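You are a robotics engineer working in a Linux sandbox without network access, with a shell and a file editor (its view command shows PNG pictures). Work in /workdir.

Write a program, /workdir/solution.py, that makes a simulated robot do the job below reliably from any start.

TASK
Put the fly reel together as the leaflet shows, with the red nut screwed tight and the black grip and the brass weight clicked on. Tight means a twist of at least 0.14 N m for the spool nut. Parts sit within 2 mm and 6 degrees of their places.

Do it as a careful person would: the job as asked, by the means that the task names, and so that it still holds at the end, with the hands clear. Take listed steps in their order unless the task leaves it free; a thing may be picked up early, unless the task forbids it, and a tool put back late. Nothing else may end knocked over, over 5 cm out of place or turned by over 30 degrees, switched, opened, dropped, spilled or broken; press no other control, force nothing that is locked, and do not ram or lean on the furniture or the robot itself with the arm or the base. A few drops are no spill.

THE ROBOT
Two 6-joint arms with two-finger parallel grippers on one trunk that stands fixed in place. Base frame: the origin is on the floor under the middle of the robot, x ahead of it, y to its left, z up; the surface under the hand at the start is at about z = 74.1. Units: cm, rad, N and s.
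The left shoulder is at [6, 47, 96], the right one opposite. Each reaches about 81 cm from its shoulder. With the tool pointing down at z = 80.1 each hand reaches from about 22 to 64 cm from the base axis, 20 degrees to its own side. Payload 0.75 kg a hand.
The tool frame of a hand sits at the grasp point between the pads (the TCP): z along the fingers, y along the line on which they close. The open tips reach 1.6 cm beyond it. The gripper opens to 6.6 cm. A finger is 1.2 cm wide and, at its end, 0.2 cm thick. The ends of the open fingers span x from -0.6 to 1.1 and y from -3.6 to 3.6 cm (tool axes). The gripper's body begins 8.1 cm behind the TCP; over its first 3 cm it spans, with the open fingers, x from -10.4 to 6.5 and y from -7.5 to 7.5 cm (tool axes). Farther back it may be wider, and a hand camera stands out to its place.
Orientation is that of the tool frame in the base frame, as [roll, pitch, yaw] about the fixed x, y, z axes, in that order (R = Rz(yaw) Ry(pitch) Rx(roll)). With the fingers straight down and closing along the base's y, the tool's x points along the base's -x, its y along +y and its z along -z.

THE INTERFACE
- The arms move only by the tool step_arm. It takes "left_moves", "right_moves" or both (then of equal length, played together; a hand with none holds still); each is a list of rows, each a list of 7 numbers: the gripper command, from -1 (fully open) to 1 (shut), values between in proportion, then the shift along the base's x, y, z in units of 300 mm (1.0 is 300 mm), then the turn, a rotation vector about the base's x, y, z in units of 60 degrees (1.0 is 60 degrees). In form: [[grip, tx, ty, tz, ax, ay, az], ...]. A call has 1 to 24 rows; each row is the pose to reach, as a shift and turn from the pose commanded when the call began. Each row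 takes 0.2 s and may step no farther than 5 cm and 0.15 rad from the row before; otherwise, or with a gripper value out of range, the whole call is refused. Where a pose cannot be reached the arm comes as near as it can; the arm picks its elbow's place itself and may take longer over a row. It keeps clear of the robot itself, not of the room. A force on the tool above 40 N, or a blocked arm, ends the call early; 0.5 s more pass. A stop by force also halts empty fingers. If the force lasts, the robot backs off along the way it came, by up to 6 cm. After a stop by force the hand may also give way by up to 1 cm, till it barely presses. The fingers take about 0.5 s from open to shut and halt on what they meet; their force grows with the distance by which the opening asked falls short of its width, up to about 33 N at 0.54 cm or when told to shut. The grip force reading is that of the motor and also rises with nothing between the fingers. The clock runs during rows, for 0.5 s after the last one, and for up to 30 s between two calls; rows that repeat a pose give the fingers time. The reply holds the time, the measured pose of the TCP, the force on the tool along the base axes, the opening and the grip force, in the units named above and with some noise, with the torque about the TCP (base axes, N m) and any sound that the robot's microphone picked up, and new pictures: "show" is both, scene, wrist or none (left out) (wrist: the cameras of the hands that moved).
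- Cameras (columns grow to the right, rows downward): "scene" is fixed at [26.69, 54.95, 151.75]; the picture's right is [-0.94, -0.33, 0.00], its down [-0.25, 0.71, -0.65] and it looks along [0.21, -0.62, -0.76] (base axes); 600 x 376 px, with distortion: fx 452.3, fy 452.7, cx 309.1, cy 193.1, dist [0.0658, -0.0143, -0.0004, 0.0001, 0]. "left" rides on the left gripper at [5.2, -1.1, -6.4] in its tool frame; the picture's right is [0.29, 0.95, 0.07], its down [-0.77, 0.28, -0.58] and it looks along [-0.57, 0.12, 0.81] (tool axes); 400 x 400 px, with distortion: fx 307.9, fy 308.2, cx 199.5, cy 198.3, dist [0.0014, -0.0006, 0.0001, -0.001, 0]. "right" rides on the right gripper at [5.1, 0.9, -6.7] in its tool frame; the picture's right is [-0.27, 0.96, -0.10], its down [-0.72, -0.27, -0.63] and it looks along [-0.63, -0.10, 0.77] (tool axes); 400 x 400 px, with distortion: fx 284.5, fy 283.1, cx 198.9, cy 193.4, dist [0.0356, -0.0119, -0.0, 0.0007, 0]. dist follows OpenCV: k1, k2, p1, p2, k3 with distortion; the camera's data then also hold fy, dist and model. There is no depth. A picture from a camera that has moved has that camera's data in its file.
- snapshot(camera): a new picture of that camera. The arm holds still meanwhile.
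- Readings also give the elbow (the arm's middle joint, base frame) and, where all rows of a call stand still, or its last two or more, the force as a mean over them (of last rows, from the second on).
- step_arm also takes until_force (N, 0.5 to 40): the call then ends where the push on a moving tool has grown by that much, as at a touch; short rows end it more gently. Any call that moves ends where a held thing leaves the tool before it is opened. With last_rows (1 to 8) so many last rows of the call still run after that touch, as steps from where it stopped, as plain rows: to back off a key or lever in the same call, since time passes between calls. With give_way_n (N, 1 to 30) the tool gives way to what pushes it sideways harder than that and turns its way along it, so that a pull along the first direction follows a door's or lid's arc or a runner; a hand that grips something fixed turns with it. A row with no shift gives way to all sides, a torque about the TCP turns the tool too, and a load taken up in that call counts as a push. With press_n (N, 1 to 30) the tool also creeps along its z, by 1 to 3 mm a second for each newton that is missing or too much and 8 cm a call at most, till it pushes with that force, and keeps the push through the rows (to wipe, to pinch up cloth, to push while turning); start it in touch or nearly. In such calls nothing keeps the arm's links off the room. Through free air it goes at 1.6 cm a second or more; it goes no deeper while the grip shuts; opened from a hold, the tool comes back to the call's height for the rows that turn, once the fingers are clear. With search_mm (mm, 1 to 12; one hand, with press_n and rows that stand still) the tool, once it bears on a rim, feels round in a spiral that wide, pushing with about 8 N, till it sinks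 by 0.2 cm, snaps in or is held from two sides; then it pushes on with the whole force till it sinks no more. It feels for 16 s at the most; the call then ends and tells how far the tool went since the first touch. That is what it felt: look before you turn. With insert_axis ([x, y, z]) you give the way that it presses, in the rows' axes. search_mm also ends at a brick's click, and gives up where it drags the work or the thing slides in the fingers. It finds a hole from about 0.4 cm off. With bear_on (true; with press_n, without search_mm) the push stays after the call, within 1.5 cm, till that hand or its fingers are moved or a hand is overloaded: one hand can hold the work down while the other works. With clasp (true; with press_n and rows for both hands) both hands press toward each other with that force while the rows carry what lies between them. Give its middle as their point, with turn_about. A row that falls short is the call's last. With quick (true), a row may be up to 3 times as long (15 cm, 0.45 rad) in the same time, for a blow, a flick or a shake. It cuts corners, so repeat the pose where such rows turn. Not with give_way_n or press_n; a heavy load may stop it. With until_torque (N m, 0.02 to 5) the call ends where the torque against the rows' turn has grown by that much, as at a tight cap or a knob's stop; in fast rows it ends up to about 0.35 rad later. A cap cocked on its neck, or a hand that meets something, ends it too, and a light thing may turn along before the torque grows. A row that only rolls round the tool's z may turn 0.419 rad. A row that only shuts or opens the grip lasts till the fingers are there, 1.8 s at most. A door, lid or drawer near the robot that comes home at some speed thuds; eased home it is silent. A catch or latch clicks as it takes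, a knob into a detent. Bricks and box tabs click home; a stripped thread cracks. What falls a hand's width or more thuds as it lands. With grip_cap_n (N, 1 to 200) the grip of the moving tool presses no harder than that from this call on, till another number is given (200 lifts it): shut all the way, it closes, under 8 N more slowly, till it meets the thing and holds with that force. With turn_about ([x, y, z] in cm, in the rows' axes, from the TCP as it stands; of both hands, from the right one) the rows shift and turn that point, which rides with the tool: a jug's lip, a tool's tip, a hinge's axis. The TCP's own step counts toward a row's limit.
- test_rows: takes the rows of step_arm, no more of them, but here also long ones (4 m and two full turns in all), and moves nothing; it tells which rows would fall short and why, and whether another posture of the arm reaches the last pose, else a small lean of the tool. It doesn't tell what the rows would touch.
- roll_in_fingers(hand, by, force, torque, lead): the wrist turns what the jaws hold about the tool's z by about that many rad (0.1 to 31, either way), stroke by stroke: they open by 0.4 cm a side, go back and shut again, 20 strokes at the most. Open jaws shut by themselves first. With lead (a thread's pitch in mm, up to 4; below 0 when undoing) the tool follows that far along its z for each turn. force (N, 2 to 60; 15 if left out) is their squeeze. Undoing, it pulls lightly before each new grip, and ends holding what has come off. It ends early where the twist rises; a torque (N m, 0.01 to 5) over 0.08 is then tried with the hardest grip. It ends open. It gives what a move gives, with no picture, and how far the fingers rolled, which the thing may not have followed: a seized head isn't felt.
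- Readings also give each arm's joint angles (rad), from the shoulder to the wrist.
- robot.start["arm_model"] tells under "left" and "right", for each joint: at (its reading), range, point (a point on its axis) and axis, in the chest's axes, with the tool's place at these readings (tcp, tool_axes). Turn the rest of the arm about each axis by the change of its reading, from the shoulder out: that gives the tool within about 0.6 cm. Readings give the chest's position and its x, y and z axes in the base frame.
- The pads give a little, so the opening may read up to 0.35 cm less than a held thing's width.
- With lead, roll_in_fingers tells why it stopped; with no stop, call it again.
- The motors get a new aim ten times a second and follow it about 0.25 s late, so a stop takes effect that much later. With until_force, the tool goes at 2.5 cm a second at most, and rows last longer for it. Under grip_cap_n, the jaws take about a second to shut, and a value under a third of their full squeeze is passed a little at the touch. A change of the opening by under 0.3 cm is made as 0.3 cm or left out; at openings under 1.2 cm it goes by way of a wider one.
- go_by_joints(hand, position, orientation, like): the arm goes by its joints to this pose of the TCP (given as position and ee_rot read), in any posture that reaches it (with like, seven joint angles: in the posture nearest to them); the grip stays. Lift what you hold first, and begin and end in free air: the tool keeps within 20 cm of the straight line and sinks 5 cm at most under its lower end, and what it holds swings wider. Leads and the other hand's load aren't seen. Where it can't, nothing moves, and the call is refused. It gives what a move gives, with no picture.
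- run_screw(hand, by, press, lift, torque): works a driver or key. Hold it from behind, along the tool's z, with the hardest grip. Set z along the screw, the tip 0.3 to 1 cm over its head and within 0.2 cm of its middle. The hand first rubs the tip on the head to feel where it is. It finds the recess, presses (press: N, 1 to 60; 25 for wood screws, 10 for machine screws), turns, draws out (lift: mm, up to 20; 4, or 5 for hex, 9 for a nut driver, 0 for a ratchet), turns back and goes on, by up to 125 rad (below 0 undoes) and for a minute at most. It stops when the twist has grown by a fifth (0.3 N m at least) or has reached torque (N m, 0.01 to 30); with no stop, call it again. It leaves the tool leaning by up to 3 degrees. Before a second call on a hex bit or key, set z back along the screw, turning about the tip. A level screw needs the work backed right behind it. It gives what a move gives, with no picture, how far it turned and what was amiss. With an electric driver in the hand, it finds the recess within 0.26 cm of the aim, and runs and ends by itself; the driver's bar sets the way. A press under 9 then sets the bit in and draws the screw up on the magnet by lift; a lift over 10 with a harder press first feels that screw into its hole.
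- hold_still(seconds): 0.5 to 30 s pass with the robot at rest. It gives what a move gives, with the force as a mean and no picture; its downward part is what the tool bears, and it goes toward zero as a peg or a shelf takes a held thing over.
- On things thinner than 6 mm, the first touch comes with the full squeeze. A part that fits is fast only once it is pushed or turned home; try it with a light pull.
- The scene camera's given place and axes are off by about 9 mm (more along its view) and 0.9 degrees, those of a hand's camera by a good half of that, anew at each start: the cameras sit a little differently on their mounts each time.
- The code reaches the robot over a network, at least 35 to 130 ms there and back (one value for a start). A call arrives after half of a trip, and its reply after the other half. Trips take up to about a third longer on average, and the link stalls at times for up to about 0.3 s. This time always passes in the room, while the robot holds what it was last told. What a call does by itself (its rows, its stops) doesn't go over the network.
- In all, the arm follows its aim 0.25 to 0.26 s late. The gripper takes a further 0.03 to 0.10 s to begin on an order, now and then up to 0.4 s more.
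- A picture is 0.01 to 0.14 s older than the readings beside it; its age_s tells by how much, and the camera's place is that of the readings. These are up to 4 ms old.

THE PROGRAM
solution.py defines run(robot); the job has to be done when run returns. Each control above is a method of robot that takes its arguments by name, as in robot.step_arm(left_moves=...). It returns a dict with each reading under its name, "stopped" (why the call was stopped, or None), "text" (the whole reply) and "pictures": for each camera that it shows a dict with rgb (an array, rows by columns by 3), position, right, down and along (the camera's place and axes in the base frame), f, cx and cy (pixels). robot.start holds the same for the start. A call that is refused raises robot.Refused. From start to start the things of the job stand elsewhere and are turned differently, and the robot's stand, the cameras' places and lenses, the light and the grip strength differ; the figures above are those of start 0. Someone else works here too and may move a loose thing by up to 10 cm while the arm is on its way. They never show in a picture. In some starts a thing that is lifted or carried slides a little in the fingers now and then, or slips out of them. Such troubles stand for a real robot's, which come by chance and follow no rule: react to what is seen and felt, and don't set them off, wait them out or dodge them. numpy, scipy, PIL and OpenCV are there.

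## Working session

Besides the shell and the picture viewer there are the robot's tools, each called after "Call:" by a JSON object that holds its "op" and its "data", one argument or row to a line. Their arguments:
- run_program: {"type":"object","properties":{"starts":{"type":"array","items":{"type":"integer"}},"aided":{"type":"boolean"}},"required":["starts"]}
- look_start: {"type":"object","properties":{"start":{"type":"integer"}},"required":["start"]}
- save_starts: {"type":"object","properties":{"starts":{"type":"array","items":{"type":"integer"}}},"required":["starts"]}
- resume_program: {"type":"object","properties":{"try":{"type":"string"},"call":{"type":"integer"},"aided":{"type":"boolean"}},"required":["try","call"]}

Start 0 reads:
time_s: 0.0
left_position: [27.36, 9.89, 106.1]
left_ee_rot: [3.129, -0.007, -3.141]
left_contact_force: [-0.9, 1.4, 0.5]
left_moment: [0.0, 0.01, -0.02]
left_grip_width: 6.59
left_gripper_force: 0.0
left_joint angles: [1.049, 0.25, 0.0, 1.237, 0.0, 1.669, 1.049]
left_elbow: [12.59, 35.61, 123.58]
right_position: [41.41, -26.85, 101.11]
right_ee_rot: [-3.135, -0.011, -3.142]
right_contact_force: [-0.4, -0.5, 0.6]
right_moment: [0.0, -0.04, 0.04]
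right_grip_width: 6.59
right_gripper_force: 0.1
right_joint angles: [0.518, 0.18, 0.0, 1.504, 0.0, 1.473, 0.517]
right_elbow: [15.71, -41.52, 124.5]
chest position: [0.0, 0.01, 96.0]
chest axes: [[1.0, 0.0, 0.0], [0.0, 1.0, 0.0], [0.0, 0.0, 1.0]]
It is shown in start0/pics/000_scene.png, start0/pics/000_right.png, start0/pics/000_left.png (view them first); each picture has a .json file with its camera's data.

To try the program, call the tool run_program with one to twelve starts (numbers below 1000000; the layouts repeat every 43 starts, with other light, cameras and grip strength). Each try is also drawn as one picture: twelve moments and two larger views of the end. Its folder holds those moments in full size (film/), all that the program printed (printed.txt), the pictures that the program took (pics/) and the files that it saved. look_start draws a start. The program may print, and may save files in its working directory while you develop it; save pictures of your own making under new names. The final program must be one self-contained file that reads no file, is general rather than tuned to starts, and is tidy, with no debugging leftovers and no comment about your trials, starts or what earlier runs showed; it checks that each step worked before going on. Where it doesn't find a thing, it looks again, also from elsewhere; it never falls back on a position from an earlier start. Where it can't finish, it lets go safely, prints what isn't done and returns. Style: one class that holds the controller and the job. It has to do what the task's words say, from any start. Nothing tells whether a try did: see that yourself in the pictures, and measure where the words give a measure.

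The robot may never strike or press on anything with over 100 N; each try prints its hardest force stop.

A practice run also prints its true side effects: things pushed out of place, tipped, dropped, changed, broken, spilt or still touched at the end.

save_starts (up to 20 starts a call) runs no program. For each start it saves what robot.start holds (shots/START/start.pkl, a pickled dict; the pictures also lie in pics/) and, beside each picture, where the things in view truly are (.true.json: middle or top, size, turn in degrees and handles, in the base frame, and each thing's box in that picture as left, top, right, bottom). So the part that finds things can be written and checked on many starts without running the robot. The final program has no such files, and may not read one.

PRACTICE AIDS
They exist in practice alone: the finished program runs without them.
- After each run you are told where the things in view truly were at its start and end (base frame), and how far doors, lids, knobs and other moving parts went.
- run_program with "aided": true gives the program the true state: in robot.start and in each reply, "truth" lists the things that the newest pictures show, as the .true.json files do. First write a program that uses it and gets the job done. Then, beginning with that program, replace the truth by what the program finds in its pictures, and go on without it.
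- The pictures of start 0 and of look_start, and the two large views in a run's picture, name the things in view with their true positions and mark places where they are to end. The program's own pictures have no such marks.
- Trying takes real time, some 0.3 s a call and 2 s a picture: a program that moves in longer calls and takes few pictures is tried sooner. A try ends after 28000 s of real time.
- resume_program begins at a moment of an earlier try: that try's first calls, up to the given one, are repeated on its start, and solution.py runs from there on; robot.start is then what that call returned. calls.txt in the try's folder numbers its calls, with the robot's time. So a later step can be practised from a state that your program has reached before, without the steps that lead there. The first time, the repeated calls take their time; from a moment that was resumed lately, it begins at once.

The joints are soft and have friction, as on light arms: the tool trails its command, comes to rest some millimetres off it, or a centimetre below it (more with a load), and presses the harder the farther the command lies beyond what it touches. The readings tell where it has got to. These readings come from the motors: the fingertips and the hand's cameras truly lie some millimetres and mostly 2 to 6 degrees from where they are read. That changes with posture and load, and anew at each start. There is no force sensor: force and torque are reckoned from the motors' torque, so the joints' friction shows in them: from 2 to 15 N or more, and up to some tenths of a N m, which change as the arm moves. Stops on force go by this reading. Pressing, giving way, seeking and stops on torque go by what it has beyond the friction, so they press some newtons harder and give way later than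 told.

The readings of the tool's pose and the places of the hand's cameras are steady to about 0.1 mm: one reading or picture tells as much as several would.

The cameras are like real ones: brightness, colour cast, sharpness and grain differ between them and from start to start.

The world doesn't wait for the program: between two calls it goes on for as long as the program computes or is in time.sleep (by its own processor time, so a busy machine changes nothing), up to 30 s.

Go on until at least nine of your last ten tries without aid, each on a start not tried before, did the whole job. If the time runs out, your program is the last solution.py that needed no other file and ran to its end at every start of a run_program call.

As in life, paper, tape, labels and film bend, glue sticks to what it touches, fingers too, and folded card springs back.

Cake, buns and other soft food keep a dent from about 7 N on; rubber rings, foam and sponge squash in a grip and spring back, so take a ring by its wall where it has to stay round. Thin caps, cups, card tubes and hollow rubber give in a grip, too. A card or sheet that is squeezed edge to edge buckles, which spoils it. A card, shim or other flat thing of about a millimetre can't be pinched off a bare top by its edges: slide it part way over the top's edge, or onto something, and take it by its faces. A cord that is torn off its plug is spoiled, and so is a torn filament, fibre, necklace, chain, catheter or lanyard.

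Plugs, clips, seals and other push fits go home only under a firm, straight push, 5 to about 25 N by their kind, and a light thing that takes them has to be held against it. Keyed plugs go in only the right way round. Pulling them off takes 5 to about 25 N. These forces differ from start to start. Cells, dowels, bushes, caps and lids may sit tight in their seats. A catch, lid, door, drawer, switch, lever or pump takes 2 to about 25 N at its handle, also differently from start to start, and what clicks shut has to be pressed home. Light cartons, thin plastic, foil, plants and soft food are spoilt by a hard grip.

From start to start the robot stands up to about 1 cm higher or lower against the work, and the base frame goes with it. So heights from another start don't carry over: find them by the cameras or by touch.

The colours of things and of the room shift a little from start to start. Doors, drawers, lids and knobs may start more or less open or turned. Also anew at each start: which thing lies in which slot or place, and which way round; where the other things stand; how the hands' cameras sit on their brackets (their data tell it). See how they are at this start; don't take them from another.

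```bash
cd /workdir; ls -laR . | head -50; cat start0/pics/*.json; nproc; free -g; python3 -c "import cv2, scipy, numpy; print(cv2.__version__, scipy.__version__, numpy.__version__)"
```

```text
.:
total 16
drwxr-xr-x  4 agent agent 4096 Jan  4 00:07 .
drwxr-xr-x 22 root  root  4096 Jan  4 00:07 ..
drwxr-xr-x  2 agent agent 4096 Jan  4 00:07 pics
drwxr-xr-x  3 agent agent 4096 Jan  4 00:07 start0

./pics:
total 8
drwxr-xr-x 2 agent agent 4096 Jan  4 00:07 .
drwxr-xr-x 4 agent agent 4096 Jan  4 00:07 ..

./start0:
total 12
drwxr-xr-x 3 agent agent 4096 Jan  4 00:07 .
drwxr-xr-x 4 agent agent 4096 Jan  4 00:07 ..
drwxr-xr-x 2 agent agent 4096 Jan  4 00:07 pics

./start0/pics:
total 844
drwxr-xr-x 2 agent agent   4096 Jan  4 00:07 .
drwxr-xr-x 3 agent agent   4096 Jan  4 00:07 ..
-rw-r--r-- 1 agent agent    273 Jan  1  1970 000_left.json
-rw-r--r-- 1 agent agent 237290 Jan  1  1970 000_left.png
-rw-r--r-- 1 agent agent    274 Jan  1  1970 000_right.json
-rw-r--r-- 1 agent agent 225461 Jan  1  1970 000_right.png
-rw-r--r-- 1 agent agent    276 Jan  1  1970 000_scene.json
-rw-r--r-- 1 agent agent 374682 Jan  1  1970 000_scene.png
{"position": [22.14, 8.66, 112.53], "right": [-0.2954, 0.9539, -0.0529], "down": [0.7729, 0.2712, 0.5736], "along": [0.5615, 0.1285, -0.8174], "f": 307.9, "cx": 199.5, "cy": 198.3, "fy": 308.2, "dist": [0.0014, -0.0006, 0.0001, -0.001, 0], "model": "radial", "age_s": 0.11}{"position": [36.33, -26.03, 107.75], "right": [0.2737, 0.9579, 0.0862], "down": [0.7317, -0.2656, 0.6278], "along": [0.6243, -0.1087, -0.7736], "f": 284.5, "cx": 198.9, "cy": 193.4, "fy": 283.1, "dist": [0.0356, -0.0119, -0.0, 0.0007, 0], "model": "radial", "age_s": 0.101}{"position": [26.69, 54.95, 151.75], "right": [-0.9445, -0.3285, 0.0], "down": [-0.2485, 0.7146, -0.6539], "along":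 [0.2148, -0.6176, -0.7566], "f": 452.3, "cx": 309.1, "cy": 193.1, "fy": 452.7, "dist": [0.0658, -0.0143, -0.0004, 0.0001, 0], "model": "radial", "age_s": 0.083}2
               total        used        free      shared  buff/cache   available
Mem:               3           0           3           0           0           3
Swap:              0           0           0
4.12.0 1.16.1 2.3.5
```

View /workdir/start0/pics/000_scene.png

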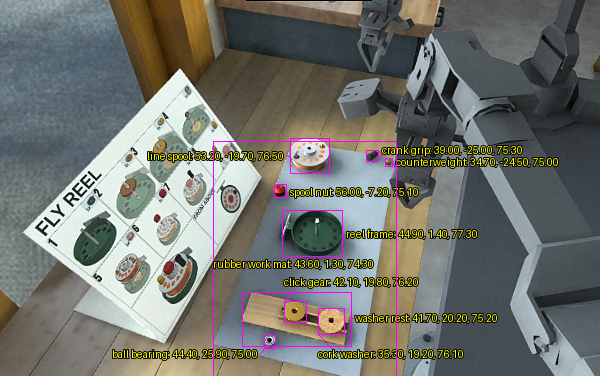

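View /workdir/start0/pics/000_right.png

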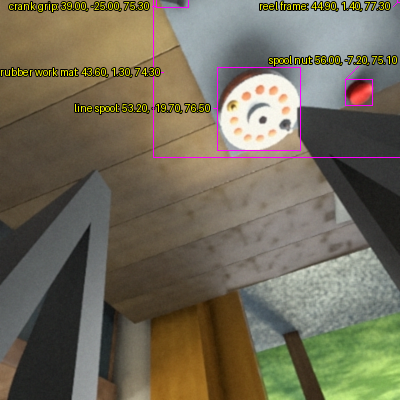

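View /workdir/start0/pics/000_left.png

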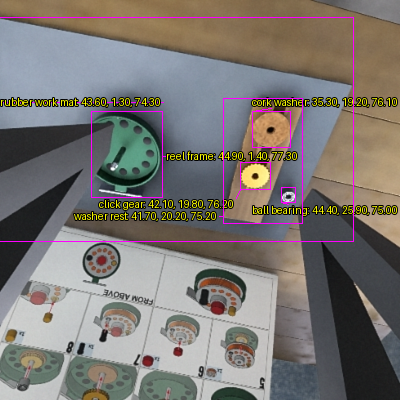

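Call:
{"op": "save_starts", "data": {
  "starts": [0,1,2,3,4,5,6,7,8,9,10,11,12,13,14,15,16,17,18,19]
}}

```text
shots/0: start.pkl, pics/000_scene.true.json, pics/000_right.true.json, pics/000_left.true.json
shots/1: start.pkl, pics/000_scene.true.json, pics/000_right.true.json, pics/000_left.true.json
shots/2: start.pkl, pics/000_scene.true.json, pics/000_right.true.json, pics/000_left.true.json
shots/3: start.pkl, pics/000_scene.true.json, pics/000_right.true.json, pics/000_left.true.json
shots/4: start.pkl, pics/000_scene.true.json, pics/000_right.true.json, pics/000_left.true.json
shots/5: start.pkl, pics/000_scene.true.json, pics/000_right.true.json, pics/000_left.true.json
shots/6: start.pkl, pics/000_scene.true.json, pics/000_right.true.json, pics/000_left.true.json
shots/7: start.pkl, pics/000_scene.true.json, pics/000_right.true.json, pics/000_left.true.json
shots/8: start.pkl, pics/000_scene.true.json, pics/000_right.true.json, pics/000_left.true.json
shots/9: start.pkl, pics/000_scene.true.json, pics/000_right.true.json, pics/000_left.true.json
shots/10: start.pkl, pics/000_scene.true.json, pics/000_right.true.json, pics/000_left.true.json
shots/11: start.pkl, pics/000_scene.true.json, pics/000_right.true.json, pics/000_left.true.json
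shots/12: start.pkl, pics/000_scene.true.json, pics/000_right.true.json, pics/000_left.true.json
shots/13: start.pkl, pics/000_scene.true.json, pics/000_right.true.json, pics/000_left.true.json
shots/14: start.pkl, pics/000_scene.true.json, pics/000_right.true.json, pics/000_left.true.json
shots/15: start.pkl, pics/000_scene.true.json, pics/000_right.true.json, pics/000_left.true.json
shots/16: start.pkl, pics/000_scene.true.json, pics/000_right.true.json, pics/000_left.true.json
shots/17: start.pkl, pics/000_scene.true.json, pics/000_right.true.json, pics/000_left.true.json
shots/18: start.pkl, pics/000_scene.true.json, pics/000_right.true.json, pics/000_left.true.json
shots/19: start.pkl, pics/000_scene.true.json, pics/000_right.true.json, pics/000_left.true.json
```

Call:
{"op": "look_start", "data": {
  "start": 1
}}

```text
time_s: 0.0
left_position: [34.38, 8.47, 101.92]
left_ee_rot: [3.128, -0.009, 3.14]
left_contact_force: [-0.6, -0.4, -1.6]
left_moment: [-0.05, -0.02, 0.01]
left_grip_width: 6.6
left_gripper_force: 0.0
left_joint angles: [0.935, 0.442, 0.0, 1.086, 0.0, 1.63, 0.934]
left_elbow: [16.78, 32.29, 120.6]
right_position: [41.47, -29.56, 105.04]
right_ee_rot: [-3.135, -0.012, -3.141]
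right_contact_force: [-0.5, -0.2, 0.4]
right_moment: [0.03, -0.03, 0.03]
right_grip_width: 6.6
right_gripper_force: 0.0
right_joint angles: [0.457, 0.131, 0.0, 1.438, -0.002, 1.587, 0.456]
right_elbow: [14.8, -42.7, 125.01]
chest position: [0.02, 0.0, 95.99]
chest axes: [[1.0, -0.0002, 0.0], [0.0002, 1.0, 0.0], [0.0, 0.0, 1.0]]
pictures: runs/002_start1/pics/000_scene.png, runs/002_start1/pics/000_right.png, runs/002_start1/pics/000_left.png
```

```bash
cd /workdir; cat shots/0/pics/000_scene.true.json; echo; python3 -c "
import pickle
d=pickle.load(open('shots/0/start.pkl','rb'))
for k,v in d.items():
    if k=='pictures':
        for c,p in v.items(): print(c,{a:(b if a!='rgb' else b.shape) for a,b in p.items()})
    else: print(k,repr(v))
"; ls -R shots/0 runs
```

```text
{"time_s": 0.0, "things": [{"name": "reel frame", "centre": [44.9, 1.4, 77.3], "size": [10.6, 12.1, 5.8], "yaw": -84.0, "tilt": 0, "foot_top_z": [74.4, 80.3], "box": [282, 210, 342, 256]}, {"name": "cork washer", "centre": [35.3, 19.2, 76.1], "size": [4.6, 4.4, 0.4], "yaw": 86.0, "tilt": 0, "foot_top_z": [75.9, 76.3], "box": [318, 308, 344, 334]}, {"name": "click gear", "centre": [42.1, 19.8, 76.2], "size": [3.7, 3.5, 0.5], "yaw": -71.0, "tilt": 0, "foot_top_z": [75.9, 76.4], "box": [284, 301, 306, 322]}, {"name": "ball bearing", "centre": [44.4, 25.9, 75.0], "size": [1.8, 1.7, 1.2], "yaw": -127.0, "tilt": 0, "foot_top_z": [74.4, 75.6], "box": [264, 335, 275, 348]}, {"name": "line spool", "centre": [53.2, -19.7, 76.5], "size": [9.4, 9.4, 4.2], "yaw": 49.0, "tilt": 0, "foot_top_z": [74.4, 78.6], "box": [290, 138, 329, 173]}, {"name": "spool nut", "centre": [56.0, -7.2, 75.1], "size": [2.7, 2.7, 1.4], "yaw": 98.0, "tilt": 0, "foot_top_z": [74.4, 75.8], "box": [274, 184, 286, 197]}, {"name": "crank grip",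 "centre": [39.0, -25.0, 75.3], "size": [1.8, 1.8, 2.7], "yaw": -121.0, "tilt": 86, "foot_top_z": [74.3, 76.2], "box": [366, 150, 378, 161]}, {"name": "counterweight", "centre": [34.7, -24.5, 75.0], "size": [1.4, 1.4, 1.2], "yaw": 35.0, "tilt": 0, "foot_top_z": [74.4, 75.6], "box": [385, 158, 392, 166]}, {"name": "washer rest", "centre": [41.7, 20.2, 75.2], "size": [6.0, 19.0, 1.5], "yaw": 96.0, "tilt": 0, "foot_top_z": [74.4, 75.9], "box": [242, 292, 351, 346]}, {"name": "rubber work mat", "centre": [43.6, 1.3, 74.3], "size": [54.0, 26.0, 0.3], "yaw": -84.0, "tilt": 0, "foot_top_z": [74.1, 74.4], "box": [213, 141, 396, 381]}]}
stopped None
text 'time_s: 0.0\nleft_position: [27.36, 9.89, 106.1]\nleft_ee_rot: [3.129, -0.007, -3.141]\nleft_contact_force: [-0.9, 1.4, 0.5]\nleft_moment: [0.0, 0.01, -0.02]\nleft_grip_width: 6.59\nleft_gripper_force: 0.0\nleft_joint angles: [1.049, 0.25, 0.0, 1.237, 0.0, 1.669, 1.049]\nleft_elbow: [12.59, 35.61, 123.58]\nright_position: [41.41, -26.85, 101.11]\nright_ee_rot: [-3.135, -0.011, -3.142]\nright_contact_force: [-0.4, -0.5, 0.6]\nright_moment: [0.0, -0.04, 0.04]\nright_grip_width: 6.59\nright_gripper_force: 0.1\nright_joint angles: [0.518, 0.18, 0.0, 1.504, 0.0, 1.473, 0.517]\nright_elbow: [15.71, -41.52, 124.5]\nchest position: [0.0, 0.01, 96.0]\nchest axes: [[1.0, 0.0, 0.0], [0.0, 1.0, 0.0], [0.0, 0.0, 1.0]]'
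time_s 0.0
left_position [27.36, 9.89, 106.1]
left_ee_rot [3.129, -0.007, -3.141]
left_contact_force [-0.9, 1.4, 0.5]
left_moment [0.0, 0.01, -0.02]
left_grip_width 6.59
left_gripper_force 0.0
left_joint angles [1.049, 0.25, 0.0, 1.237, 0.0, 1.669, 1.049]
left_elbow [12.59, 35.61, 123.58]
right_position [41.41, -26.85, 101.11]
right_ee_rot [-3.135, -0.011, -3.142]
right_contact_force [-0.4, -0.5, 0.6]
right_moment [0.0, -0.04, 0.04]
right_grip_width 6.59
right_gripper_force 0.1
right_joint angles [0.518, 0.18, 0.0, 1.504, 0.0, 1.473, 0.517]
right_elbow [15.71, -41.52, 124.5]
chest position [0.0, 0.01, 96.0]
chest axes [[1.0, 0.0, 0.0], [0.0, 1.0, 0.0], [0.0, 0.0, 1.0]]
scene {'position': array([ 26.69,  54.95, 151.75]), 'right': array([-0.9445, -0.3285,  0.    ]), 'down': array([-0.2485,  0.7146, -0.6539]), 'along': array([ 0.2148, -0.6176, -0.7566]), 'f': 452.3, 'cx': 309.1, 'cy': 193.1, 'fy': 452.7, 'dist': array([ 0.0658, -0.0143, -0.0004,  0.0001,  0.    ]), 'model': 'radial', 'age_s': 0.083, 'rgb': (376, 600, 3)}
right {'position': array([ 36.33, -26.03, 107.75]), 'right': array([0.2737, 0.9579, 0.0862]), 'down': array([ 0.7317, -0.2656,  0.6278]), 'along': array([ 0.6243, -0.1087, -0.7736]), 'f': 284.5, 'cx': 198.9, 'cy': 193.4, 'fy': 283.1, 'dist': array([ 0.0356, -0.0119, -0.    ,  0.0007,  0.    ]), 'model': 'radial', 'age_s': 0.101, 'rgb': (400, 400, 3)}
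left {'position': array([ 22.14,   8.66, 112.53]), 'right': array([-0.2954,  0.9539, -0.0529]), 'down': array([0.7729, 0.2712, 0.5736]), 'along': array([ 0.5615,  0.1285, -0.8174]), 'f': 307.9, 'cx': 199.5, 'cy': 198.3, 'fy': 308.2, 'dist': array([ 0.0014, -0.0006,  0.0001, -0.001 ,  0.    ]), 'model': 'radial', 'age_s': 0.11, 'rgb': (400, 400, 3)}
arm_model {'left': {'at': [1.04877, 0.25011, 0.0, 1.23744, 0.00052, 1.66801, 1.04842], 'range': [[-3.05433, 3.05433], [-1.81514, 1.22173], [0.0, 0.0], [0.03491, 3.10669], [-3.05433, 3.05433], [-1.8326, 2.19911], [-3.05433, 3.05433]], 'point': [[6.0, 47.0, -4.8], [6.0, 47.0, 0.0], [6.0, 47.0, 0.0], [12.58, 35.56, 27.59], [22.51, 18.29, 29.26], [27.48, 9.65, 30.09], [27.41, 9.77, 19.62]], 'axis': [[0.0, 0.0, -1.0], [0.8668, 0.4986, 0.0], [0.0, 0.0, 0.0], [0.8668, 0.4986, 0.0], [-0.4969, 0.8638, -0.0833], [0.8669, 0.4986, -0.0004], [0.0073, -0.0118, 0.9999]], 'slides': [False, False, False, False, False, False, False], 'tcp': [27.35, 9.88, 10.12], 'tool_axes': [[-1.0, -0.0005, 0.0065], [-0.0004, 0.9999, 0.0118], [-0.0065, 0.0118, -0.9999]]}, 'right': {'at': [0.51784, 0.17907, 0.0, 1.50447, -0.00052, 1.47236, 0.51627], 'range': [[-3.05433, 3.05433], [-1.81514, 1.22173], [0.0, 0.0], [0.03491, 3.10669], [-3.05433, 3.05433], [-1.8326, 2.19911], [-3.05433, 3.05433]], 'point': [[6.0, -47.0, -4.81], [6.0, -47.0, 0.0], [6.0, -47.0, 0.0], [15.73, -41.45, 28.46], [33.0, -31.62, 26.21], [41.63, -26.7, 25.09], [41.51, -26.78, 14.61]], 'axis': [[0.0, 0.0, 1.0], [-0.495, 0.8689, 0.0], [0.0, 0.0, 0.0], [-0.495, 0.8689, 0.0], [0.8634, 0.4919, -0.1125], [-0.4951, 0.8688, -0.0004], [-0.0121, -0.0074, -0.9999]], 'slides': [False, False, False, False, False, False, False], 'tcp': [41.4, -26.85, 5.11], 'tool_axes': [[-0.9999, -0.0009, 0.0113], [-0.0009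, 1.0, -0.0074], [-0.0113, -0.0074, -0.9999]]}}
runs:
002_start1

runs/002_start1:
pics

runs/002_start1/pics:
000_left.json
000_left.png
000_right.json
000_right.png
000_scene.json
000_scene.png

shots/0:
pics
start.pkl

shots/0/pics:
000_left.json
000_left.png
000_left.true.json
000_right.json
000_right.png
000_right.true.json
000_scene.json
000_scene.png
000_scene.true.json
```

View /workdir/runs/002_start1/pics/000_scene.png

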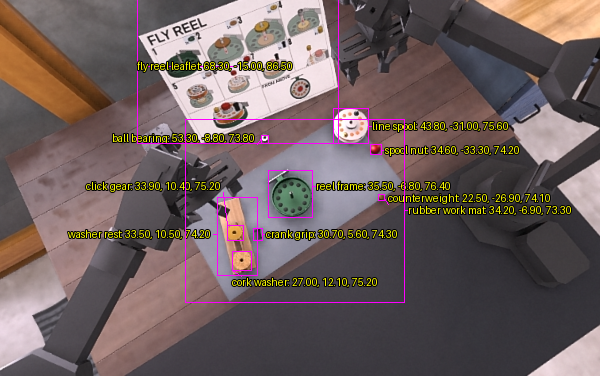

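Call:
{"op": "save_starts", "data": {
  "starts": [20,21,22,23,24,25,26,27,28,29,30,31,32,33,34,35,36,37,38,39]
}}

```text
shots/20: start.pkl, pics/000_scene.true.json, pics/000_right.true.json, pics/000_left.true.json
shots/21: start.pkl, pics/000_scene.true.json, pics/000_right.true.json, pics/000_left.true.json
shots/22: start.pkl, pics/000_scene.true.json, pics/000_right.true.json, pics/000_left.true.json
shots/23: start.pkl, pics/000_scene.true.json, pics/000_right.true.json, pics/000_left.true.json
shots/24: start.pkl, pics/000_scene.true.json, pics/000_right.true.json, pics/000_left.true.json
shots/25: start.pkl, pics/000_scene.true.json, pics/000_right.true.json, pics/000_left.true.json
shots/26: start.pkl, pics/000_scene.true.json, pics/000_right.true.json, pics/000_left.true.json
shots/27: start.pkl, pics/000_scene.true.json, pics/000_right.true.json, pics/000_left.true.json
shots/28: start.pkl, pics/000_scene.true.json, pics/000_right.true.json, pics/000_left.true.json
shots/29: start.pkl, pics/000_scene.true.json, pics/000_right.true.json, pics/000_left.true.json
shots/30: start.pkl, pics/000_scene.true.json, pics/000_right.true.json, pics/000_left.true.json
shots/31: start.pkl, pics/000_scene.true.json, pics/000_right.true.json, pics/000_left.true.json
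shots/32: start.pkl, pics/000_scene.true.json, pics/000_right.true.json, pics/000_left.true.json
shots/33: start.pkl, pics/000_scene.true.json, pics/000_right.true.json, pics/000_left.true.json
shots/34: start.pkl, pics/000_scene.true.json, pics/000_right.true.json, pics/000_left.true.json
shots/35: start.pkl, pics/000_scene.true.json, pics/000_right.true.json, pics/000_left.true.json
shots/36: start.pkl, pics/000_scene.true.json, pics/000_right.true.json, pics/000_left.true.json
shots/37: start.pkl, pics/000_scene.true.json, pics/000_right.true.json, pics/000_left.true.json
shots/38: start.pkl, pics/000_scene.true.json, pics/000_right.true.json, pics/000_left.true.json
shots/39: start.pkl, pics/000_scene.true.json, pics/000_right.true.json, pics/000_left.true.json
```

```bash
cd /workdir; mkdir -p dev v; cat > dev/mont.py <<'E'
import pickle,sys,numpy as np,cv2
def load(s): return pickle.load(open(f'/workdir/shots/{s}/start.pkl','rb'))
def mont(ims,cols):
    h=max(i.shape[0] for i in ims);w=max(i.shape[1] for i in ims)
    rows=(len(ims)+cols-1)//cols
    o=np.zeros((rows*h,cols*w,3),np.uint8)
    for k,i in enumerate(ims):
        o[k//cols*h:k//cols*h+i.shape[0],k%cols*w:k%cols*w+i.shape[1]]=i
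    return o
def save(n,im): cv2.imwrite('/workdir/v/'+n,im[...,::-1])
if __name__=='__main__':
    save('sc_a.png',mont([load(s)['scene']['rgb'] for s in range(0,12)],3))
    save('l_a.png',mont([load(s)[c]['rgb'] for s in range(0,10) for c in ('right','left')],4))
E
python3 dev/mont.py; python3 - <<'E'
import json,glob
for s in range(40):
    T={}
    for f in glob.glob(f'/workdir/shots/{s}/pics/*.true.json'):
        for t in json.load(open(f))['things']: T[t['name']]=t
    print(s,' | '.join(f"{n.split()[-1][:5]} {t['centre'][0]:.0f},{t['centre'][1]:.0f}"+(f" y{t['yaw']:.0f}" if n in('reel frame','rubber work mat','washer rest') else '')+(f" z{t['foot_top_z'][1]}" if 'mat' in n else '')+(f" T{t['tilt']}" if t['tilt'] else '') for n,t in sorted(T.items())))
E
```

```text
0 beari 44,26 | gear 42,20 | washe 35,19 | count 35,-24 | grip 39,-25 T86 | spool 53,-20 | frame 45,1 y-84 | mat 44,1 y-84 z74.4 | nut 56,-7 | rest 42,20 y96
1 beari 53,-9 | gear 34,10 | washe 27,12 | count 22,-27 | grip 31,6 T86 | leafl 68,-15 | spool 44,-31 | frame 36,-7 y-87 | mat 34,-7 y-87 z73.5 | nut 35,-33 | rest 34,10 y76
2 beari 24,1 | gear 39,20 | washe 46,22 | count 46,-12 | grip 31,-14 T86 | leafl 69,4 | spool 48,-24 | frame 42,1 y-83 | mat 41,1 y-83 z73.4 | nut 52,-3 | rest 39,20 y-69
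3 beari 36,26 | gear 49,23 | washe 43,24 | count 45,-14 | grip 34,-18 T86 | spool 38,-31 | frame 48,3 y-93 | mat 47,3 y-93 z73.9 | nut 58,5 | rest 49,23 y79
4 beari 46,15 | gear 43,9 | washe 37,11 | count 28,-18 | grip 36,-10 T86 | leafl 74,-6 | spool 44,-31 | frame 45,-11 y-94 | mat 44,-10 y-94 z74.6 | nut 48,-22 | rest 43,9 y72
5 beari 30,14 | gear 34,9 | washe 28,8 | count 29,-34 | grip 41,-34 T86 | leafl 60,-8 | spool 41,-25 | frame 36,-8 y-88 | mat 35,-8 y-88 z74.6 | nut 27,-8 | rest 34,9 y95
6 beari 36,7 | gear 46,21 | washe 40,23 | count 49,-5 | grip 28,-13 T85 | leafl 77,-2 | spool 50,-19 | frame 47,3 y-89 | mat 46,3 y-89 z74.6 | nut 40,-29 | rest 46,21 y66
7 beari 35,5 | gear 39,13 | washe 33,12 | count 30,-19 | grip 30,3 T86 | spool 53,-25 | frame 44,-3 y-78 | mat 43,-4 y-78 z73.4 | nut 63,-12 | rest 40,12 y92
8 beari 39,6 | gear 47,11 | washe 42,14 | count 27,-29 | grip 40,-25 T86 | leafl 73,-14 | spool 46,-31 | frame 44,-10 y-101 | mat 42,-9 y-101 z74.3 | nut 45,-23 | rest 47,11 y60
9 beari 29,20 | gear 42,22 | washe 35,23 | count 57,-3 | grip 29,-19 T86 | spool 46,-14 | frame 42,4 y-87 | mat 40,4 y-87 z74.5 | nut 27,14 | rest 41,21 y77
10 beari 41,29 | gear 37,20 | washe 30,21 | count 46,-0 | grip 27,3 T86 | leafl 66,-13 | spool 40,-12 | frame 31,-24 y-93 | mat 35,3 y-90 z74.6 | nut 37,14 | rest 36,20 y90
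11 beari 28,-13 | gear 39,18 | washe 33,16 | count 34,-40 | grip 44,-14 T86 | leafl 65,-17 | spool 37,-28 T3 | frame 37,0 y-96 | mat 36,0 y-96 z73.6 | nut 37,-14 | rest 39,18 y108
12 beari 44,17 | gear 40,4 | washe 33,4 | count 47,-42 | grip 31,-14 T86 | spool 55,-34 | frame 45,-16 y-78 | mat 44,-17 y-78 z74.6 | nut 35,-17 | rest 40,4 y92
13 beari 28,23 | gear 39,16 | washe 45,20 | count 39,-19 | grip 30,-4 T86 | leafl 72,-4 | spool 47,-23 | frame 41,-2 y-83 | mat 40,-2 y-83 z74.4 | nut 30,-27 | rest 39,16 y-60
14 beari 64,8 | gear 47,29 | washe 40,28 | count 34,-7 | grip 31,-10 T86 | spool 46,-7 | frame 46,12 y-97 | mat 45,12 y-97 z74.8 | nut 43,-23 | rest 47,29 y97
15 beari 37,-10 | gear 46,19 | washe 53,18 | count 53,-22 | grip 33,-16 T86 | spool 40,-27 | frame 44,-1 y-94 | mat 43,-0 y-94 z75.0 | nut 54,0 | rest 46,19 y-96
16 beari 33,-6 | gear 42,20 | washe 35,21 | count 57,-12 | grip 55,1 T86 | spool 48,-25 T3 | frame 46,4 y-87 | mat 45,4 y-87 z75.1 | nut 33,-9 | rest 42,21 y83
17 beari 45,6 | gear 33,20 | washe 39,23 | count 48,-16 | grip 21,1 T86 | leafl 65,-2 | spool 43,-11 | frame 36,3 y-79 | mat 35,3 y-79 z73.7 | nut 48,2 | rest 33,20 y-65
18 beari 50,11 | gear 42,4 | washe 36,5 | count 30,-12 | grip 36,-21 T86 | spool 47,-37 | frame 43,-13 y-92 | mat 42,-13 y-92 z73.7 | nut 30,-27 | rest 42,4 y82
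19 beari 41,18 | gear 39,24 | washe 46,24 | count 42,-11 | grip 31,-9 T86 | spool 37,-25 T3 | frame 43,4 y-82 | mat 42,3 y-82 z74.4 | nut 53,5 | rest 39,24 y-95
20 beari 51,6 | gear 44,13 | washe 37,14 | count 58,-7 | grip 29,-31 T83 | leafl 72,-4 | spool 47,-27 | frame 43,-5 y-92 | mat 41,-5 y-92 z73.6 | nut 38,-29 | rest 44,13 y85
21 beari 36,19 | gear 48,16 | washe 42,16 | count 51,-34 | grip 45,-23 T86 | spool 57,-21 | frame 49,-4 y-87 | mat 48,-4 y-87 z74.6 | nut 34,-38 | rest 48,16 y85
22 beari 20,-2 | gear 37,17 | washe 31,19 | count 52,-3 | grip 41,-33 T86 | leafl 65,-14 | spool 42,-23 | frame 38,-2 y-88 | mat 36,-2 y-88 z73.4 | nut 42,8 | rest 37,17 y69
23 beari 46,11 | gear 42,4 | washe 48,2 | count 26,-36 | grip 26,-25 T86 | leafl 65,-26 | spool 38,-40 | frame 40,-13 y-100 | mat 39,-13 y-100 z75.2 | nut 28,-16 | rest 42,5 y-112
24 beari 39,39 | gear 47,29 | washe 40,30 | count 30,8 | grip 49,-6 T86 | leafl 72,-3 | spool 41,-7 | frame 42,11 y-103 | mat 40,12 y-103 z75.1 | nut 26,-4 | rest 46,29 y85
25 beari 58,3 | gear 44,23 | washe 50,23 | count 32,8 | grip 32,2 T86 | spool 39,-21 | frame 46,5 y-89 | mat 45,5 y-89 z74.1 | nut 57,-18 | rest 44,23 y-87
26 beari 55,-10 | gear 40,8 | washe 46,6 | count 34,-24 | grip 30,2 T86 | leafl 72,-12 | spool 45,-26 | frame 40,-9 y-89 | mat 39,-9 y-89 z73.8 | nut 27,-8 | rest 40,8 y-107
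27 beari 56,9 | gear 47,28 | washe 40,29 | count 62,-4 | grip 31,-14 T86 | spool 45,-12 | frame 45,7 y-96 | mat 43,7 y-96 z74.6 | nut 32,17 | rest 46,29 y86
28 beari 45,27 | gear 38,26 | washe 31,26 | count 38,-7 | grip 31,-7 T86 | leafl 65,26 | spool 47,-8 | frame 40,7 y-85 | mat 39,7 y-85 z74.3 | nut 54,-10 | rest 38,26 y87
29 beari 52,1 | gear 49,9 | washe 43,10 | count 50,-31 | grip 29,-28 T86 | leafl 72,-29 | spool 45,-35 | frame 45,-11 y-102 | mat 44,-11 y-102 z74.7 | nut 37,-42 | rest 49,8 y70
30 beari 21,2 | gear 34,14 | washe 28,12 | count 27,-10 | grip 41,-30 T86 | leafl 66,7 | spool 45,-23 | frame 38,-6 y-83 | mat 37,-7 y-83 z73.4 | nut 32,-32 | rest 34,14 y112
31 beari 38,22 | gear 48,19 | washe 41,18 | count 52,-34 | grip 45,-11 T86 | spool 56,-19 | frame 49,0 y-86 | mat 47,0 y-86 z74.6 | nut 38,-25 | rest 48,19 y103
32 beari 46,4 | gear 39,10 | washe 33,9 | count 54,-3 T18 | grip 50,4 T86 | leafl 73,-13 | spool 38,-42 T2 | frame 43,-11 y-83 | mat 42,-11 y-83 z75.1 | nut 33,-24 | rest 39,10 y96
33 beari 29,-1 | gear 38,6 | washe 31,3 | count 28,-16 | grip 32,-28 T86 | spool 52,-34 | frame 41,-14 y-80 | mat 40,-15 y-80 z75.3 | nut 52,-16 | rest 38,5 y106
34 beari 46,18 | gear 41,12 | washe 34,12 | count 54,-6 | grip 55,1 T86 | leafl 71,-2 | spool 40,-31 | frame 44,-6 y-86 | mat 43,-6 y-86 z73.5 | nut 49,-31 | rest 40,12 y88
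35 beari 57,10 | gear 52,18 | washe 46,19 | count 51,-25 | grip 38,-19 T97 | spool 50,-16 | frame 52,-0 y-90 | mat 51,-0 y-90 z75.0 | nut 38,-8 | rest 52,19 y86
36 beari 37,22 | gear 33,17 | washe 27,19 | grip 43,-19 T86 | leafl 62,-19 | spool 31,-20 | frame 33,-3 y-93 | mat 32,-3 y-93 z73.4 | nut 20,-11 | rest 33,17 y76
37 beari 34,23 | gear 46,20 | washe 51,23 | count 57,10 | grip 34,-3 T86 | spool 57,-20 | frame 48,2 y-87 | mat 46,2 y-87 z73.9 | nut 60,-8 | rest 45,20 y-70
38 beari 42,27 | gear 50,19 | washe 43,18 | count 52,-36 | grip 39,15 T86 | spool 57,-23 | frame 54,2 y-81 | mat 52,1 y-81 z75.2 | nut 65,-12 | rest 50,19 y95
39 beari 39,15 | gear 38,19 | washe 31,19 | count 57,-10 | grip 50,6 T86 | leafl 71,-1 | spool 44,-22 | frame 39,0 y-90 | mat 38,0 y-90 z74.7 | nut 28,-1 | rest 38,19 y90Traceback (most recent call last):
  File "/workdir/dev/mont.py", line 12, in <module>
    save('sc_a.png',mont([load(s)['scene']['rgb'] for s in range(0,12)],3))
                          ~~~~~~~^^^^^^^^^
KeyError: 'scene'
```

View /workdir/v/sc_a.png

```text
The path /workdir/v/sc_a.png does not exist. Please provide a valid path.
```

View /workdir/v/l_a.png

```text
The path /workdir/v/l_a.png does not exist. Please provide a valid path.
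```

```bash
cd /workdir; sed -i "s/load(s)\['scene'\]/load(s)['pictures']['scene']/; s/load(s)\[c\]/load(s)['pictures'][c]/" dev/mont.py; python3 dev/mont.py
```

```text
(no output)
```

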